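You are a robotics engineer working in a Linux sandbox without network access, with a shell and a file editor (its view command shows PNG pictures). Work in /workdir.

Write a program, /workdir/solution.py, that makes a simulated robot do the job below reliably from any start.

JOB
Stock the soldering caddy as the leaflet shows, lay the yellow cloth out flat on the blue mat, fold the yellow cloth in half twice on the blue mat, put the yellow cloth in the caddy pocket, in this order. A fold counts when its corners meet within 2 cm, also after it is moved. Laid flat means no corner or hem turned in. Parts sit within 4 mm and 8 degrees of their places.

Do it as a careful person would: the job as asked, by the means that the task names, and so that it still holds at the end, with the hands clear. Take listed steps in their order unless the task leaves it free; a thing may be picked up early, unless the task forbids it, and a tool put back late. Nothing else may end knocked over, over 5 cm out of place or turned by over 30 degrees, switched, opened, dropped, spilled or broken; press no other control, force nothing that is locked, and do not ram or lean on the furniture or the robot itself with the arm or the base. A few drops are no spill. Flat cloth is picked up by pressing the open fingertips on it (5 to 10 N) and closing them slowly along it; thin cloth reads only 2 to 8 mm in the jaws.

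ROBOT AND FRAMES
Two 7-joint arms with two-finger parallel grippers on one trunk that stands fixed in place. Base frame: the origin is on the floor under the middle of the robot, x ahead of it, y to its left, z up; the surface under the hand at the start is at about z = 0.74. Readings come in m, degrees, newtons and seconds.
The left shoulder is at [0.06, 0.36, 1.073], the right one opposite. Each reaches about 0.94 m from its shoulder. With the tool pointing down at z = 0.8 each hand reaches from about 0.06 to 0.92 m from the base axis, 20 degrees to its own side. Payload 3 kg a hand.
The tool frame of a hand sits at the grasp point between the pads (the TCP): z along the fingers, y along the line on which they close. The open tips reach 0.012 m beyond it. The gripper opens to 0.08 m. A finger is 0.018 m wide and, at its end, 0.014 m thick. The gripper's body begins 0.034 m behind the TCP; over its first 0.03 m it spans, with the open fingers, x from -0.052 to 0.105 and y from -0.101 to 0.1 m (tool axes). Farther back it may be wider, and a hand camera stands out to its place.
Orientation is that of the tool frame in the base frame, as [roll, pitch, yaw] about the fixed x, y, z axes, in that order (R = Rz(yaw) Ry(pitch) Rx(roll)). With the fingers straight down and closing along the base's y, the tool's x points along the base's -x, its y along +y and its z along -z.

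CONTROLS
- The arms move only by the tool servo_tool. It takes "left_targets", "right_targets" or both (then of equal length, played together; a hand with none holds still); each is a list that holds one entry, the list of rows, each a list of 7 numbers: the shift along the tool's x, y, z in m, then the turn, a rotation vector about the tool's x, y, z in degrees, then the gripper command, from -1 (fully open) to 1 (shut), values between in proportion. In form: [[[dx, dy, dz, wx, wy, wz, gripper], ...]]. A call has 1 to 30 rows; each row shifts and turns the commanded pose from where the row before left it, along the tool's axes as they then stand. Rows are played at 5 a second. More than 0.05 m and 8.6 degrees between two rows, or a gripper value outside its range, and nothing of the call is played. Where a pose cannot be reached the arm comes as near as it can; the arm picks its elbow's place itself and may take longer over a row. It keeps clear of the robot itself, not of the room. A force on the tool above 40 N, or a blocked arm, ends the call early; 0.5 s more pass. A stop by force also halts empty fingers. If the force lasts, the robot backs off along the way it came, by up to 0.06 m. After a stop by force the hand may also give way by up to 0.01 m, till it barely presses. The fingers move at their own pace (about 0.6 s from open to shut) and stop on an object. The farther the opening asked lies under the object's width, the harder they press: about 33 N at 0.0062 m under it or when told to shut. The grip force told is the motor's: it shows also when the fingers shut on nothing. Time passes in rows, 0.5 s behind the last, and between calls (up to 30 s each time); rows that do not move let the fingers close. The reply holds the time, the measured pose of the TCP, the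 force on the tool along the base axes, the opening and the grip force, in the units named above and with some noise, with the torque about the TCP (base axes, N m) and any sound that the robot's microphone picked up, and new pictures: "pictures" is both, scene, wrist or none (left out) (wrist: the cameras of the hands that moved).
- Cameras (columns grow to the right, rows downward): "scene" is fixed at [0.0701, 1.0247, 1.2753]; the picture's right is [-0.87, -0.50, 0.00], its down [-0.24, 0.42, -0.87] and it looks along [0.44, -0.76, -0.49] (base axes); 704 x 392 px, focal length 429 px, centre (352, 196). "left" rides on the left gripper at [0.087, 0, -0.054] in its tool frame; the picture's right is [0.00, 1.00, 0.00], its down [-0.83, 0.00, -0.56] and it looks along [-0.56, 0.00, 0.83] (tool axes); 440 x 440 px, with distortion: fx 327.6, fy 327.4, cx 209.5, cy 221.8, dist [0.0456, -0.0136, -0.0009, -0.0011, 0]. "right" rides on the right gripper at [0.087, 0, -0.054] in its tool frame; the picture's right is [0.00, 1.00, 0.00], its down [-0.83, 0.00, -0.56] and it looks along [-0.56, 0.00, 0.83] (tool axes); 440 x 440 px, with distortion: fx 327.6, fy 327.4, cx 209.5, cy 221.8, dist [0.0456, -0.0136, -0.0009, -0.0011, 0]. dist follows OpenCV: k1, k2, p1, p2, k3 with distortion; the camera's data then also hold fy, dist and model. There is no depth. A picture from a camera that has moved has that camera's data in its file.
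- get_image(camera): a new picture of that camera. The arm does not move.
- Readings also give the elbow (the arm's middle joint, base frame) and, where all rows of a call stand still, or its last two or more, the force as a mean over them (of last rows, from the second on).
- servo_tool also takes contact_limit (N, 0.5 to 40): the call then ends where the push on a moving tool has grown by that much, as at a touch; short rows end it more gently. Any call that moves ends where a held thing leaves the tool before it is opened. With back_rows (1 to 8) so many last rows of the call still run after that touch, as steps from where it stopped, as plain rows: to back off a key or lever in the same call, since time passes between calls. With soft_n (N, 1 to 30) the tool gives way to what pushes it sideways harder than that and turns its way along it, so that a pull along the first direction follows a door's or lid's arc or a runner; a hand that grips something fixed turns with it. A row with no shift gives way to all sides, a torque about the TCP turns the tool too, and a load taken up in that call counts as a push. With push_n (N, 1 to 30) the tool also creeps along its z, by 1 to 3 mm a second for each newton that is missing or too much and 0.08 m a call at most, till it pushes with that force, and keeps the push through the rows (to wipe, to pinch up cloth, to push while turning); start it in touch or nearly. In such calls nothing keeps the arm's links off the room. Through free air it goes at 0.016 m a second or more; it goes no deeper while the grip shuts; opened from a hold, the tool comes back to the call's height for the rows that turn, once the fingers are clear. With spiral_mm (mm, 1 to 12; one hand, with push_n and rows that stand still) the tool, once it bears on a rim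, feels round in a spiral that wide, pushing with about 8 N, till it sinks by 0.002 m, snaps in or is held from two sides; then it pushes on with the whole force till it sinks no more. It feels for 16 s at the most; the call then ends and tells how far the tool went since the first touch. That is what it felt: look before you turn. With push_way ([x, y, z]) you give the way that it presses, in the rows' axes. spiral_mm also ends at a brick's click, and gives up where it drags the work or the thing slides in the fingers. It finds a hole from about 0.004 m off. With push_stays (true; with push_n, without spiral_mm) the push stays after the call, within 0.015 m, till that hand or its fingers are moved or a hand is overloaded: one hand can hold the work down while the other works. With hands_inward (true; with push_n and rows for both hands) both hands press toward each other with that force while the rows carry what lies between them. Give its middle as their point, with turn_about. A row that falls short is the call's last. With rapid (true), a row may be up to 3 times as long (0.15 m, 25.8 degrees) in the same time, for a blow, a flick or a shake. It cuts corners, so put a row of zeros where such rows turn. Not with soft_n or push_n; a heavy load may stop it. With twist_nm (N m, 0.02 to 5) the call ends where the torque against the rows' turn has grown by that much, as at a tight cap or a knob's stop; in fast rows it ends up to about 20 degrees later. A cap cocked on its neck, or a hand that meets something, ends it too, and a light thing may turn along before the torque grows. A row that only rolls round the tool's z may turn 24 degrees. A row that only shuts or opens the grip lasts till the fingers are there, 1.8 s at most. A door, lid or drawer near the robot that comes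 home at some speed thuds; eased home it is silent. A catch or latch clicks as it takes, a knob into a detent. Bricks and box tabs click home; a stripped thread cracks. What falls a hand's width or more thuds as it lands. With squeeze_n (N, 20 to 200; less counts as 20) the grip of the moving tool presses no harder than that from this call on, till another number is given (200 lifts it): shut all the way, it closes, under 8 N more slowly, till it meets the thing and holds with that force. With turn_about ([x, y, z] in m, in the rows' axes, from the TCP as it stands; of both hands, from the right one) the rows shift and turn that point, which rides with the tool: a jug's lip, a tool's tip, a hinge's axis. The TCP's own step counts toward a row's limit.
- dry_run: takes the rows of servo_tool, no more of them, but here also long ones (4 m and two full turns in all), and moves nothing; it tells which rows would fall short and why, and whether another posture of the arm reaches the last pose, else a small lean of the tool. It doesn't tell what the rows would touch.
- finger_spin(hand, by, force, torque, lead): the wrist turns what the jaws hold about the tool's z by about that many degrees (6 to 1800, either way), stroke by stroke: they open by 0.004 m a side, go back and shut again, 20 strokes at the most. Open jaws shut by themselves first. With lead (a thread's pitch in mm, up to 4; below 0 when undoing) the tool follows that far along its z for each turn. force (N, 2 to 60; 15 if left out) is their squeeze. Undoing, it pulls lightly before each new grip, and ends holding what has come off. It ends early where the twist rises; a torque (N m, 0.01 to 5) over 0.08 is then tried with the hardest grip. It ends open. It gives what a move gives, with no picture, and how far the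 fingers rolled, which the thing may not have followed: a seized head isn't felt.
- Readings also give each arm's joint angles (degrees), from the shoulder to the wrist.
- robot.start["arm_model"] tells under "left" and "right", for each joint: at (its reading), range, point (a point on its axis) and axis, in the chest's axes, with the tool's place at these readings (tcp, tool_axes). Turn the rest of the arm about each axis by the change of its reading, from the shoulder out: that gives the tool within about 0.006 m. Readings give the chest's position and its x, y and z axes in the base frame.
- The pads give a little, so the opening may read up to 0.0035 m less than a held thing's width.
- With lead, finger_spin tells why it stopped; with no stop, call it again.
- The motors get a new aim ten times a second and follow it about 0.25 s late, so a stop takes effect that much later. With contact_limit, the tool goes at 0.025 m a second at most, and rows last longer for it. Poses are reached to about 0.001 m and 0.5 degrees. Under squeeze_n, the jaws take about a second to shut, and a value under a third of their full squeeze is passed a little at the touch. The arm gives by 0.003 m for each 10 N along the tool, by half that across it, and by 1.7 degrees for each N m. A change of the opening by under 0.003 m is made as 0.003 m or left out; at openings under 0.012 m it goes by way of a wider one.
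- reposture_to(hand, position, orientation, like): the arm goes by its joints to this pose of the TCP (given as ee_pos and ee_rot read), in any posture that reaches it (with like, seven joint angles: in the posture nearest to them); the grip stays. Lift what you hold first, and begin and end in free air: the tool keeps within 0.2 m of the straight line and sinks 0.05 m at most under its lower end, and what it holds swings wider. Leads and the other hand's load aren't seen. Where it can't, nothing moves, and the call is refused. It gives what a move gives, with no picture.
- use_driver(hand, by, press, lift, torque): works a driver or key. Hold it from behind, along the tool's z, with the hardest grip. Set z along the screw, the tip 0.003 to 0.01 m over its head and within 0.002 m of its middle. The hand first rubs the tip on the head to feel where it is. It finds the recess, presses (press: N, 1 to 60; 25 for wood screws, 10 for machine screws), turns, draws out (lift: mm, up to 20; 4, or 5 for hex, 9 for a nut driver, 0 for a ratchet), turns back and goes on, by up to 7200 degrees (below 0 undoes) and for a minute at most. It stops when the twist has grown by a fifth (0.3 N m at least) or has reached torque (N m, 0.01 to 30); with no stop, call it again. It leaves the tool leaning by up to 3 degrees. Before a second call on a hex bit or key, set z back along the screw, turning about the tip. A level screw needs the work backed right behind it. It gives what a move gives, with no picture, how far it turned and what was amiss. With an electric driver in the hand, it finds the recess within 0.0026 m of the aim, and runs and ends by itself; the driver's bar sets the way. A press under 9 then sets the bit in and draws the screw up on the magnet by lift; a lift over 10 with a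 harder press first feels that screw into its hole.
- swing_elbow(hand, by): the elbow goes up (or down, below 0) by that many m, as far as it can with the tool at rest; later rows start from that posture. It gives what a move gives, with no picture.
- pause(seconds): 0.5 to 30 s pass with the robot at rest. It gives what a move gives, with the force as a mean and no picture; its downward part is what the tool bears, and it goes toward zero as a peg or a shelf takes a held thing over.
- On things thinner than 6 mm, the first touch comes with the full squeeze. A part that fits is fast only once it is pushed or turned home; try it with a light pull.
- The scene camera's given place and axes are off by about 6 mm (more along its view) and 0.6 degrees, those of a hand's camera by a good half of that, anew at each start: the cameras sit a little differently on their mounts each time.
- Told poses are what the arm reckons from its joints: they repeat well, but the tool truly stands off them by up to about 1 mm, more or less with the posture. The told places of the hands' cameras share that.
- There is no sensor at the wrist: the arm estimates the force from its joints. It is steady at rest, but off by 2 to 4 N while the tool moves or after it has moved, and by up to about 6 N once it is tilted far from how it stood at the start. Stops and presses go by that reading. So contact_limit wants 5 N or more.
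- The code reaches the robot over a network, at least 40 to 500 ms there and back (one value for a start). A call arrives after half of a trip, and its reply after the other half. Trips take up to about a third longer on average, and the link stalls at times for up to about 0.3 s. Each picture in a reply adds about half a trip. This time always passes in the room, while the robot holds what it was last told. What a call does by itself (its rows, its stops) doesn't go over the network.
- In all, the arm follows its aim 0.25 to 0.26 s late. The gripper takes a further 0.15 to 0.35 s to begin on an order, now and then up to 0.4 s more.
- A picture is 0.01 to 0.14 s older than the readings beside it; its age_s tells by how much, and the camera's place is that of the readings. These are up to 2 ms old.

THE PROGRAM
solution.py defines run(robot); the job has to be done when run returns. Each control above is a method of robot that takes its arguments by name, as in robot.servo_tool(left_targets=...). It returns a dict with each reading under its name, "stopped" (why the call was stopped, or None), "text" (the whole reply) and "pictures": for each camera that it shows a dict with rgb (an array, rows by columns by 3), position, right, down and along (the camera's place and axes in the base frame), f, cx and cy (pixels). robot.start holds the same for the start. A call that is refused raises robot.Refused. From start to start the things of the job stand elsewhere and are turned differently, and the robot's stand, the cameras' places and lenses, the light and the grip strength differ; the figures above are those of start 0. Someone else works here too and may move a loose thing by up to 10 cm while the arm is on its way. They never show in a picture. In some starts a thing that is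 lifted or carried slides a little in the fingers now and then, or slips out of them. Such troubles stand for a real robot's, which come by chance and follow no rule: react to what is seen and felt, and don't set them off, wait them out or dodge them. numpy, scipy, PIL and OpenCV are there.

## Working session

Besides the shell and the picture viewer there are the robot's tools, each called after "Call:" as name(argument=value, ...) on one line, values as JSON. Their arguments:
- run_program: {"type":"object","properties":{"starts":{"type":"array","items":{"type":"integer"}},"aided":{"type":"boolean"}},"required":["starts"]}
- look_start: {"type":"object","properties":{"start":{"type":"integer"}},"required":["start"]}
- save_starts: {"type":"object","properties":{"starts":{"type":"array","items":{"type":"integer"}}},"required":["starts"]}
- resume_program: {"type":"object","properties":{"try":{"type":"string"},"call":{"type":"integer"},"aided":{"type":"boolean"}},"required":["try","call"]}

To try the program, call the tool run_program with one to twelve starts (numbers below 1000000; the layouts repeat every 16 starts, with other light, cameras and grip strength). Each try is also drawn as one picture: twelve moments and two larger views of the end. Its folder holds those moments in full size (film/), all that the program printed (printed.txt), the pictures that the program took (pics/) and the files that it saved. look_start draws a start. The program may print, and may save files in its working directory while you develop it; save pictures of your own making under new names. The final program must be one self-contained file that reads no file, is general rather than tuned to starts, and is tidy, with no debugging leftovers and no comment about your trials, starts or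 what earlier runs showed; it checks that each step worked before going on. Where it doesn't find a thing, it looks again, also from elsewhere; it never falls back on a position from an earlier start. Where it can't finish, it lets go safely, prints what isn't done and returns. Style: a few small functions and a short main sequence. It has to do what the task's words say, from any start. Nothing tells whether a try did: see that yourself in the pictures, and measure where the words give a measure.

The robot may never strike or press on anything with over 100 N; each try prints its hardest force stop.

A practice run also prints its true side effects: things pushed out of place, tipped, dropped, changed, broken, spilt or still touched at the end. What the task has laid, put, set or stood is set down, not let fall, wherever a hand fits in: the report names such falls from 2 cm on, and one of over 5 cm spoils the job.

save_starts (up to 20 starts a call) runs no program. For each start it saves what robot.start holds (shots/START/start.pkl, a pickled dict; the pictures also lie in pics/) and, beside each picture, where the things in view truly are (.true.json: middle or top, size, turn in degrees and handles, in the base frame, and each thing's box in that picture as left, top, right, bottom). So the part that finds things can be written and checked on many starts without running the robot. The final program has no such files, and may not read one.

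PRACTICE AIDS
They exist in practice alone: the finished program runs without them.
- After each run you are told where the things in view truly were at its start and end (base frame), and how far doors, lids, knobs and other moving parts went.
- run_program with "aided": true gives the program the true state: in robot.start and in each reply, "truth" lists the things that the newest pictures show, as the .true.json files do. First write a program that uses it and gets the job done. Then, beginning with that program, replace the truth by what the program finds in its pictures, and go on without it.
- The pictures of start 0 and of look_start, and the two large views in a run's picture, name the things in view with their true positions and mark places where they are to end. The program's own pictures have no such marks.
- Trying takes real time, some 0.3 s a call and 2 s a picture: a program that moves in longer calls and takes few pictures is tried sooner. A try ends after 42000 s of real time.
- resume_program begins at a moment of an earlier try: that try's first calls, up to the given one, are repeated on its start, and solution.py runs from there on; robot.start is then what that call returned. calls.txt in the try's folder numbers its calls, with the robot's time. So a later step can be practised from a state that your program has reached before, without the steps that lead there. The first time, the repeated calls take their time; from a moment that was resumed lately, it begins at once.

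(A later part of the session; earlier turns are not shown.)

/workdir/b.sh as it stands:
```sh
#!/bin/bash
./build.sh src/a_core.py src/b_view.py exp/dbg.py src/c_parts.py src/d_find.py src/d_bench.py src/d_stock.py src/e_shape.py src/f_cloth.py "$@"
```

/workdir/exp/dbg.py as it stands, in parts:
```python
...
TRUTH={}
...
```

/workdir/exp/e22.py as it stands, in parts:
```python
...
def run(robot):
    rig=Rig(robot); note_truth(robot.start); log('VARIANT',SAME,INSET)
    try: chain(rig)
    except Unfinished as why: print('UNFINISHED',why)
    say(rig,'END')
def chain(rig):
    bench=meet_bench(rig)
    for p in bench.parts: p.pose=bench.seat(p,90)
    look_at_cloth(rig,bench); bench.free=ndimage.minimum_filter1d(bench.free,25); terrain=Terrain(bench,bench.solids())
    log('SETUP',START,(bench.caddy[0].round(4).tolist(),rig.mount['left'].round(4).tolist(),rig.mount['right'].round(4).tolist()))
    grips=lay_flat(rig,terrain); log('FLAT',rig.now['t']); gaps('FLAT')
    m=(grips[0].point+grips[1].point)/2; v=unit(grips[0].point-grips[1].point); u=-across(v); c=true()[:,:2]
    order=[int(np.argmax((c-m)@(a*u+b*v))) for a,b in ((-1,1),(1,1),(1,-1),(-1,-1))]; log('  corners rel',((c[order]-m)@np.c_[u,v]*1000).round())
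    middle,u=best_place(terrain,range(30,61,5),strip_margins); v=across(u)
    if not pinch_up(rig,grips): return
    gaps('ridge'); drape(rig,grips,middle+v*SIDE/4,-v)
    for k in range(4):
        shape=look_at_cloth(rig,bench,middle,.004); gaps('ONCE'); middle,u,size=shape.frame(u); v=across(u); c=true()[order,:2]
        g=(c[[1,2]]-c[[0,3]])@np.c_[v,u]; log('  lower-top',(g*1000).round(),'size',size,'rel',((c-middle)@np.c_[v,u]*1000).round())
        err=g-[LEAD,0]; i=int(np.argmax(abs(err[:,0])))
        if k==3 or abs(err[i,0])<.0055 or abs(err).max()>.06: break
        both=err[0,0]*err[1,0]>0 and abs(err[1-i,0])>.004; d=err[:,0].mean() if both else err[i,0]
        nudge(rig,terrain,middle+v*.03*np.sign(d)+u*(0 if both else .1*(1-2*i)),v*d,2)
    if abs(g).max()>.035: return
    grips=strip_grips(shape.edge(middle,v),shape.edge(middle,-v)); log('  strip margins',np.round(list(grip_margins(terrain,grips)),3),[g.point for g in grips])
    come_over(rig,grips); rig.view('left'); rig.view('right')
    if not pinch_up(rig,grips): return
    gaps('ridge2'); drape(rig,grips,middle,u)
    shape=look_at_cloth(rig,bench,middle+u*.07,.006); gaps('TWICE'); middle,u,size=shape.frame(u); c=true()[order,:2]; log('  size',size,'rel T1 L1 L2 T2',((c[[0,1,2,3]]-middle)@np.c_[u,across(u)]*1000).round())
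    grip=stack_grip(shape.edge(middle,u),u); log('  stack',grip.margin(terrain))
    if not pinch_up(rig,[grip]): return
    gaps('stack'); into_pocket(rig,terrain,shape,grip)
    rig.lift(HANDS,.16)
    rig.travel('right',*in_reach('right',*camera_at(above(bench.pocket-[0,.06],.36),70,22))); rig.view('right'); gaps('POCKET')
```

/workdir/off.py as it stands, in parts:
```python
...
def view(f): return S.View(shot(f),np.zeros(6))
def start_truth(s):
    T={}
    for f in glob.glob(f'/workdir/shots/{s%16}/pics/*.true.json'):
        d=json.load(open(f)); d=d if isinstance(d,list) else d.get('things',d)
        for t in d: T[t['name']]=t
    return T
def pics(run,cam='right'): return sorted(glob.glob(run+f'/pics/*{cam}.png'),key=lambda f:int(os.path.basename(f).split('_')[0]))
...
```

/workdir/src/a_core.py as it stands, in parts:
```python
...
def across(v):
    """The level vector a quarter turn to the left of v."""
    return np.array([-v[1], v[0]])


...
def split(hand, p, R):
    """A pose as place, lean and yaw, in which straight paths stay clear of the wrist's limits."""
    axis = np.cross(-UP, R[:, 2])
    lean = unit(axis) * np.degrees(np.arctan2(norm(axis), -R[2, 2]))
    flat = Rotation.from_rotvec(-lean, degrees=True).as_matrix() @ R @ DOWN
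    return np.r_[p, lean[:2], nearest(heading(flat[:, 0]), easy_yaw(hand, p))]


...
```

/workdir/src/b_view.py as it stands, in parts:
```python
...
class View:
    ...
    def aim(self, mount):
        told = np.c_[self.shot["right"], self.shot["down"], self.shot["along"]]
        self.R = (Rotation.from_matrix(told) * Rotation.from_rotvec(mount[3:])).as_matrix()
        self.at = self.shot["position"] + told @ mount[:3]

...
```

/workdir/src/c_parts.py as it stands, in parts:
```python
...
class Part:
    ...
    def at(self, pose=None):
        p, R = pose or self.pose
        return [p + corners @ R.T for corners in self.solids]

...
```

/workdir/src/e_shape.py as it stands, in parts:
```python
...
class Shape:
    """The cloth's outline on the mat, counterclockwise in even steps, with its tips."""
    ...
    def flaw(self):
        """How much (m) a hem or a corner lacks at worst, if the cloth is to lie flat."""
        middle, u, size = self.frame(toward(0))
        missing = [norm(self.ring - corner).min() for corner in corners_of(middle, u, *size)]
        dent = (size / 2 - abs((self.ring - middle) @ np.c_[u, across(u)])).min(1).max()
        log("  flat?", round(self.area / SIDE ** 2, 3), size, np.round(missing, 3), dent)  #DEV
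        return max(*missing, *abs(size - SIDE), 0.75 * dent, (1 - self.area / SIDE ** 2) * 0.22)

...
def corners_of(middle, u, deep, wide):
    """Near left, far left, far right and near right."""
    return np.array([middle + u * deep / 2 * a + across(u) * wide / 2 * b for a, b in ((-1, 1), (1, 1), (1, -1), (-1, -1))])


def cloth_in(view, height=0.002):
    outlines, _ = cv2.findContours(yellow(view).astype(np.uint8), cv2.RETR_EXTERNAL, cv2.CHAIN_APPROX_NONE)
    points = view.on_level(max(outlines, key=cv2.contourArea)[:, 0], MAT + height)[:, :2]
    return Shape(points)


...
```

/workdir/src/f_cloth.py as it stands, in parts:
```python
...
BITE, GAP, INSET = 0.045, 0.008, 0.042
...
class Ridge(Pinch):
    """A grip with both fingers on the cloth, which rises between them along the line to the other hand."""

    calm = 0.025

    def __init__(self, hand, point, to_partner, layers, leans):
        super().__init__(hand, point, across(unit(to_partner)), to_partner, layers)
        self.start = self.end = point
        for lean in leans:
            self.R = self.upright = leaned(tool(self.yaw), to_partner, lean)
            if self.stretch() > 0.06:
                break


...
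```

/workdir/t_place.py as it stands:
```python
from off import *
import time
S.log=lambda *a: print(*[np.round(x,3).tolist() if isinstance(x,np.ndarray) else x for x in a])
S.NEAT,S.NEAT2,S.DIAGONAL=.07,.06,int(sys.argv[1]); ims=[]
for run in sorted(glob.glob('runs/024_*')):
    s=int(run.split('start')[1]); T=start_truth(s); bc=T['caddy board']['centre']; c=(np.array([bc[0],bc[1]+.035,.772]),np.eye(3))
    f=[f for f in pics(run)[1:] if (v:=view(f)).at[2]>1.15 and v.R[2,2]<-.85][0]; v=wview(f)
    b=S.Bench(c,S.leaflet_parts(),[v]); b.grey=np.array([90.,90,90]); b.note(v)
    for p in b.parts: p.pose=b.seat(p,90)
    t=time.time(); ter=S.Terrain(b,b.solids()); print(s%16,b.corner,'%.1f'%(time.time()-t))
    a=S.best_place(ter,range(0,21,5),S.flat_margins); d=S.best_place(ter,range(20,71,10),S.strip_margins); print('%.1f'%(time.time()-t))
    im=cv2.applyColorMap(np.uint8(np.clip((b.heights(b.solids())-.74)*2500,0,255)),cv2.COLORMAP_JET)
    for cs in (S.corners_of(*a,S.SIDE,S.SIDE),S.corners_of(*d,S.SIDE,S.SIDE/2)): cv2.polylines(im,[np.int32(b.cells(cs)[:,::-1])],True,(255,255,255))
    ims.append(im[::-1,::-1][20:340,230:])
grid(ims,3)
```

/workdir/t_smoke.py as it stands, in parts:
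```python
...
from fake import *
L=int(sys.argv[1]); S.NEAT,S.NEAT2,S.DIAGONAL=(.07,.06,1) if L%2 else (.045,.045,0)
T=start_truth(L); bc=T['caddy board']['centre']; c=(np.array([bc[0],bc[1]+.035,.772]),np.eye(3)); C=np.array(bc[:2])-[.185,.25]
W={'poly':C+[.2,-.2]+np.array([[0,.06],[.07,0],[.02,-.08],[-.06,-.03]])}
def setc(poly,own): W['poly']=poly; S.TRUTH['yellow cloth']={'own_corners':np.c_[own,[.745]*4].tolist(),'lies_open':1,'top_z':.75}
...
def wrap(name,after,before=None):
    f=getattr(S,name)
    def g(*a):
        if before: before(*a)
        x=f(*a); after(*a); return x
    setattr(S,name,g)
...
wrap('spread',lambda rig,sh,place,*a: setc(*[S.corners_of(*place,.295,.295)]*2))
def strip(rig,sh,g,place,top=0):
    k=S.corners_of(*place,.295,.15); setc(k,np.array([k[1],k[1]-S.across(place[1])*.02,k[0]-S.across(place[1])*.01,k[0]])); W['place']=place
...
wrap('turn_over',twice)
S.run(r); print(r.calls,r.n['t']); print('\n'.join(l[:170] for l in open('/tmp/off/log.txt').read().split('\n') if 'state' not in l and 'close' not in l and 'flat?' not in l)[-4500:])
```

```bash
cd /workdir && python3 - <<'E'
s=open('t_smoke.py').read()
s=s.replace("; S.NEAT,S.NEAT2,S.DIAGONAL=(.07,.06,1) if L%2 else (.045,.045,0)","; S.SAME=L%2")
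a=s.index('def strip('); b=s.index('S.run(r)')
s=s[:a]+'''def draped(rig,grips,hem,way):
    if grips[-1].layers==1: u=S.across(way); k=S.corners_of(hem+way*.07,u,.295,.14); own=S.TRUTH['yellow cloth']['own_corners']; setc(k,np.array([k[1]+way*.02,k[1],k[0],k[0]+way*.008])[W['ord']])
    else: k=S.corners_of(hem+way*.07,way,.14,.14); setc(k,np.array([k[0]+way*.01,k[0]+way*.01,k[0],k[0]]))
W['ord']=[0,1,2,3]
wrap('drape',draped)
'''+s[b:]
s=s.replace("if 'state' not in l and","if 'state' not in l and 'gaps' not in l and").replace("[-4500:]","[-3000:]")
open('t_smoke.py','w').write(s)
s=open('t_place.py').read()
s=s.replace("S.NEAT,S.NEAT2,S.DIAGONAL=.07,.06,int(sys.argv[1]); ims=[]","ims=[]").replace("range(0,21,5)","range(0,31,5)").replace("range(20,71,10)","range(30,61,5)")
s=s.replace("S.log=lambda *a: print(*[np.round(x,3).tolist() if isinstance(x,np.ndarray) else x for x in a])","S.log=lambda *a: print(a[1].round(3),round(a[2]),(a[3]*1000).round().astype(int).tolist())")
open('t_place.py','w').write(s)
E
python3 t_smoke.py 5 2>&1 | tail -32; python3 t_place.py 2>&1 | grep -v '^[0-9.]*$'
```

```text
95 238.5
VARIANT 1 0.04
right mount [0.0, 0.0, 0.0, 0.0, 0.0, 0.0] 0.0
SETUP 0 ([0.485, 0.205, 0.772], [0.0, 0.0, 0.0, 0.0, 0.0, 0.0], [0.0, 0.0, 0.0, 0.0, 0.0, 0.0])
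  place [0.205, -0.21] 15.0 [0.014, 0.17, 0.017, 0.283, 0.067, 0.017, 0.467, 0.316, 0.111, 0.014, 0.081, 0.204, 0.119, 0.081, 0.129, 0.266, 0.144, 0.268, 0.116, 0.147, 0.
  sweep right [0.4601, -0.2807]
pinched Pinch 1 stretch [-0.04] t 31.3 real 1 | r [0.4906, -0.3007, 0.7644] F [0.0, -0.1, 0.1] w 0.002
  plan 1.5323 right [[0.6007, -0.1792], [0.6007, -0.3812]] 0.1069
pinched Pinch 1 stretch [0.26 0.04] t 58.6 real 1 | l [0.5642, -0.1792, 0.7648] F [-0.2, 0.1, 0.0] w 0.002 | r [0.5642, -0.3812, 0.7651] F [0.0, -0.1, 0.1] w 0.002
tightened 0.202 to 0.341 t 69.4 real 1 | l [0.5567, -0.0965, 1.0424] F [-0.2, 0.1, 0.0] w 0.002 | r [0.6465, -0.4317, 1.0427] F [0.0, -0.1, 0.1] w 0.002
  laid flipped True way [-0.9659, -0.2588]
  ridge margins [0.2051, -0.21] 15.059 [0.169, 0.018, 0.287, 0.065, 0.018]
FLAT 90.3
  corners rel [[-143.0, 148.0], [152.0, 147.0], [152.0, -148.0], [-143.0, -147.0]]
  place [0.185, -0.21] 57.0 [0.031, 0.164, 0.049, 0.072, 0.079, 0.049, 0.181, 0.265, 0.035, 0.334, 0.222, 0.216, 0.19, 0.072, 0.037, 0.026, 0.193, 0.028, 0.168, 0.189, 0.
pinched Ridge 1 stretch [0.19 0.04] t 103.8 real 1 | l [0.4668, -0.1651, 0.763] F [-0.2, 0.1, 0.0] w 0.002 | r [0.5347, -0.4173, 0.7655] F [0.0, -0.1, 0.1] w 0.002
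  lower-top [[20.0, -0.0], [8.0, -0.0]] size [0.2951, 0.14] rel [[50.0, 147.0], [70.0, 147.0], [70.0, -148.0], [62.0, -148.0]]
nudged [ 0.511 -0.188] by [-0.009  0.006] t 131.6 real 2 | l [0.5021, -0.1815, 0.76] F [-0.2, 0.1, 0.0] w 0.002
  lower-top [[20.0, 0.0], [8.0, 0.0]] size [0.2948, 0.1405] rel [[50.0, 147.0], [70.0, 147.0], [70.0, -148.0], [62.0, -148.0]]
nudged [ 0.511 -0.188] by [-0.009  0.006] t 149.5 real 2 | l [0.5021, -0.1817, 0.76] F [-0.2, 0.1, 0.0] w 0.002
  lower-top [[20.0, 0.0], [8.0, 0.0]] size [0.2948, 0.1405] rel [[50.0, 148.0], [70.0, 148.0], [70.0, -147.0], [62.0, -147.0]]
nudged [ 0.511 -0.188] by [-0.009  0.006] t 167.4 real 2 | l [0.5021, -0.1819, 0.76] F [-0.2, 0.1, 0.0] w 0.002
  lower-top [[20.0, 0.0], [8.0, 0.0]] size [0.2948, 0.1405] rel [[50.0, 148.0], [70.0, 148.0], [70.0, -147.0], [62.0, -147.0]]
  strip margins [0.164, 0.043, 0.057, 0.079, 0.043] [array([ 0.42981901, -0.25445212]), array([ 0.53248726, -0.32110787])]
pinched Ridge 2 stretch [0.19 0.07] t 195.6 real 2 | l [0.4298, -0.2545, 0.7652] F [-0.2, 0.1, 0.0] w 0.002 | r [0.5325, -0.3211, 0.7675] F [0.0, -0.1, 0.1] w 0.002
  size [0.1391, 0.1392] rel T1 L1 L2 T2 [[-60.0, 70.0], [-60.0, 70.0], [-70.0, 70.0], [-70.0, 70.0]]
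  stack 0.06700000166893005
pinched Pinch 4 stretch [0.05] t 225.5 real 2 | r [0.5393, -0.1998, 0.7737] F [0.0, -0.1, 0.1] w 0.002
  pocket room 0.04699999839067459
END t 238.5 real 2 | l [0.48, 0.34, 1.02] F [-0.2, 0.1, 0.0] w 0.08 | r [0.5057, 0.0378, 1.0173] F [0.0, -0.1, 0.1] w 0.08

numpy/lib/_nanfunctions_impl.py:1216: RuntimeWarning: All-NaN slice encountered
  return fnb._ureduce(a, func=_nanmedian, keepdims=keepdims,
8 [ 0.25 -0.03] 0.2
[ 0.22 -0.2 ] 23 [-5, 96, -4, 282, 59, -4, 379, 295, 112, -4, 71, 259, 98, 80, 135, 146, 235, 289, 117, 129, 211]
[ 0.23 -0.2 ] 55 [5, 108, 44, 72, 84, 44, 240, 254, 72, 265, 123, 259, 183, 72, 31, 4, 237, 7, 185, 115, 259, 72, 117, 250, 4, 68, 12]
3 [ 0.3  -0.08] 0.3
[ 0.205 -0.21 ] 15 [14, 170, 17, 283, 67, 17, 467, 316, 111, 15, 32, 204, 119, 81, 129, 161, 144, 268, 116, 147, 244]
[ 0.185 -0.21 ] 57 [31, 164, 49, 72, 79, 49, 181, 265, 35, 335, 136, 216, 190, 72, 37, 28, 193, 28, 168, 192, 288, 32, 149, 205, 47, 93, 63]
2 [0.35 0.07] 0.2
[ 0.26 -0.19] 10 [44, 136, 84, 198, 47, 46, 464, 430, 125, 57, 48, 278, 219, 125, 99, 154, 133, 156, 125, 193, 398]
[ 0.205 -0.21 ] 43 [40, 78, 108, 72, 68, 68, 291, 304, 72, 380, 150, 226, 97, 72, 53, 154, 209, 131, 187, 186, 327, 46, 182, 194, 162, 121, 89]
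5 [ 0.3  -0.08] 0.3
[ 0.25  -0.175] 10 [36, 178, 36, 285, 33, 34, 491, 354, 125, 33, 51, 216, 147, 118, 85, 162, 114, 231, 146, 205, 255]
[ 0.19 -0.21] 58 [31, 168, 56, 72, 78, 51, 176, 272, 30, 370, 133, 214, 186, 72, 37, 108, 192, 34, 176, 215, 281, 31, 156, 206, 109, 87, 61]
0 [ 0.4  -0.08] 0.4
[ 0.195 -0.205] 18 [4, 222, 78, 158, 63, 78, 522, 410, 106, 4, 84, 158, 215, 79, 129, 212, 89, 178, 162, 218, 225]
[ 0.15  -0.185] 63 [9, 183, 123, 59, 78, 49, 161, 271, 10, 383, 249, 201, 124, 72, 9, 43, 178, 101, 198, 242, 417, 17, 225, 216, 78, 180, 29]
4 [ 0.25 -0.03] 0.3
[ 0.26  -0.235] 10 [-1, 159, -1, 285, 70, -1, 467, 314, 125, 1, 2, 229, 108, 111, 145, 118, 139, 270, 125, 146, 350]
[ 0.23  -0.225] 60 [15, 135, 49, 72, 77, 49, 208, 264, 42, 307, 112, 249, 188, 72, 53, 18, 228, 28, 166, 164, 240, 67, 146, 198, 19, 46, 24]
6 [ 0.35 -0.13] 0.3
[ 0.2   -0.205] 18 [7, 231, 40, 140, 63, 40, 522, 366, 92, 6, 84, 140, 181, 57, 129, 205, 93, 221, 145, 236, 299]
[ 0.15  -0.185] 60 [7, 197, 69, 62, 76, 47, 146, 289, 8, 400, 282, 192, 181, 72, 13, 75, 170, 48, 192, 254, 443, 11, 176, 223, 97, 186, 33]
10 [ 0.3  -0.13] 0.3
[ 0.26 -0.17] 18 [21, 210, 45, 152, 27, 42, 506, 375, 102, 22, 87, 164, 182, 71, 95, 134, 107, 212, 133, 214, 346]
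[ 0.18 -0.19] 57 [15, 188, 46, 70, 78, 46, 155, 264, 20, 396, 163, 196, 200, 72, 19, 89, 173, 12, 222, 230, 302, 13, 142, 257, 109, 113, 43]
15 [ 0.25 -0.08] 0.2
[ 0.29  -0.185] 28 [17, 165, 42, 135, 45, 20, 441, 367, 88, 17, 82, 188, 184, 51, 131, 60, 178, 221, 94, 159, 299]
[ 0.24 -0.21] 58 [31, 168, 56, 72, 78, 51, 176, 272, 30, 333, 118, 214, 186, 72, 37, 108, 192, 34, 176, 185, 243, 31, 156, 206, 107, 46, 63]
1 [0.35 0.02] 0.3
[ 0.195 -0.22 ] 7 [21, 140, 13, 285, 79, 13, 461, 347, 125, 16, 13, 265, 136, 125, 125, 183, 139, 237, 125, 165, 346]
[ 0.19 -0.21] 50 [34, 106, 99, 72, 89, 69, 252, 304, 72, 319, 143, 229, 119, 72, 45, 42, 208, 95, 198, 162, 313, 42, 179, 198, 44, 111, 36]
13 [ 0.35 -0.08] 0.2
[ 0.25 -0.16] 15 [21, 197, 74, 180, 17, 74, 507, 412, 124, 18, 94, 194, 208, 107, 79, 195, 100, 174, 156, 211, 307]
[ 0.165 -0.2  ] 60 [22, 174, 83, 69, 78, 50, 170, 300, 23, 426, 238, 209, 160, 72, 25, 91, 186, 61, 198, 269, 399, 25, 184, 210, 113, 168, 49]
7 [ 0.3  -0.08] 0.3
[ 0.22 -0.21] 12 [20, 182, 22, 285, 67, 22, 486, 327, 118, 16, 32, 201, 126, 93, 123, 160, 123, 258, 130, 149, 267]
[ 0.19 -0.21] 58 [31, 168, 56, 72, 78, 51, 176, 272, 30, 355, 139, 214, 186, 72, 37, 47, 192, 34, 176, 210, 286, 31, 156, 206, 66, 91, 61]
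```

```bash
cd /workdir && sed -i 's/    calm = 0.025/    calm = 0.02/' src/f_cloth.py && ./b.sh exp/e22.py && cat > t_flaw.py <<'E'
from off import *
SETUP=eval(open('exp/res.py').readline()[6:]); S.log=lambda *a: print(a[1],(a[2]*1000).round(),a[3]*1000,round(a[4]*1000),end=' ')
for run in sorted(glob.glob('runs/028_*')):
    s=int(run.split('start')[1]); b=np.array(start_truth(s)['caddy board']['centre'][:2])-[.185,.25]
    for f in pics(run)[1:]:
        v=view(f)
        if v.at[2]>1.15 and v.R[2,2]<-.85 and abs(v.at[1]-b[1]+.2)<.04:
            v.aim(np.array(SETUP[s][2])); sh=S.cloth_in(v)
            if sh.area>.92*.295**2: print(s,os.path.basename(f)[:3],end=' '); print('->',round(sh.flaw()*1000))
E
python3 t_flaw.py
```

```text
1635 solution.py
448 108 0.964 [291. 293.] [21.  1. 10.  5.] 17 -> 21
448 125 0.972 [290. 293.] [ 6.  8.  3. 19.] 13 -> 19
448 143 0.972 [290. 294.] [18.  3. 10.  4.] 14 -> 18
450 138 0.927 [292. 279.] [9. 7. 5. 7.] 12 -> 16
450 154 0.975 [291. 291.] [7. 0. 2. 4.] 5 -> 7
454 129 0.97 [292. 291.] [ 6.  7.  5. 10.] 10 -> 10
454 140 0.952 [287. 293.] [13.  8.  4.  5.] 15 -> 13
465 103 0.93 [295. 278.] [ 5.  8. 21.  2.] 17 -> 21
465 157 0.932 [283. 289.] [ 5.  3.  5. 25.] 19 -> 25
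465 189 0.97 [288. 294.] [ 6.  4.  3. 10.] 13 -> 10
465 205 0.978 [295. 293.] [12.  5. 15. 13.] 14 -> 15
483 116 0.974 [288. 294.] [4. 6. 4. 1.] 4 -> 7
491 104 0.984 [293. 291.] [16.  6.  3.  0.] 11 -> 16
491 123 0.983 [293. 293.] [ 1. 16.  2.  5.] 13 -> 16
509 155 0.926 [289. 285.] [15. 13.  6.  7.] 18 -> 16
509 172 0.956 [287. 293.] [ 5. 16.  3. 16.] 13 -> 16
509 190 0.958 [288. 292.] [20.  9.  6.  5.] 16 -> 20
509 205 0.974 [293. 293.] [ 4. 15.  5. 16.] 13 -> 16
```

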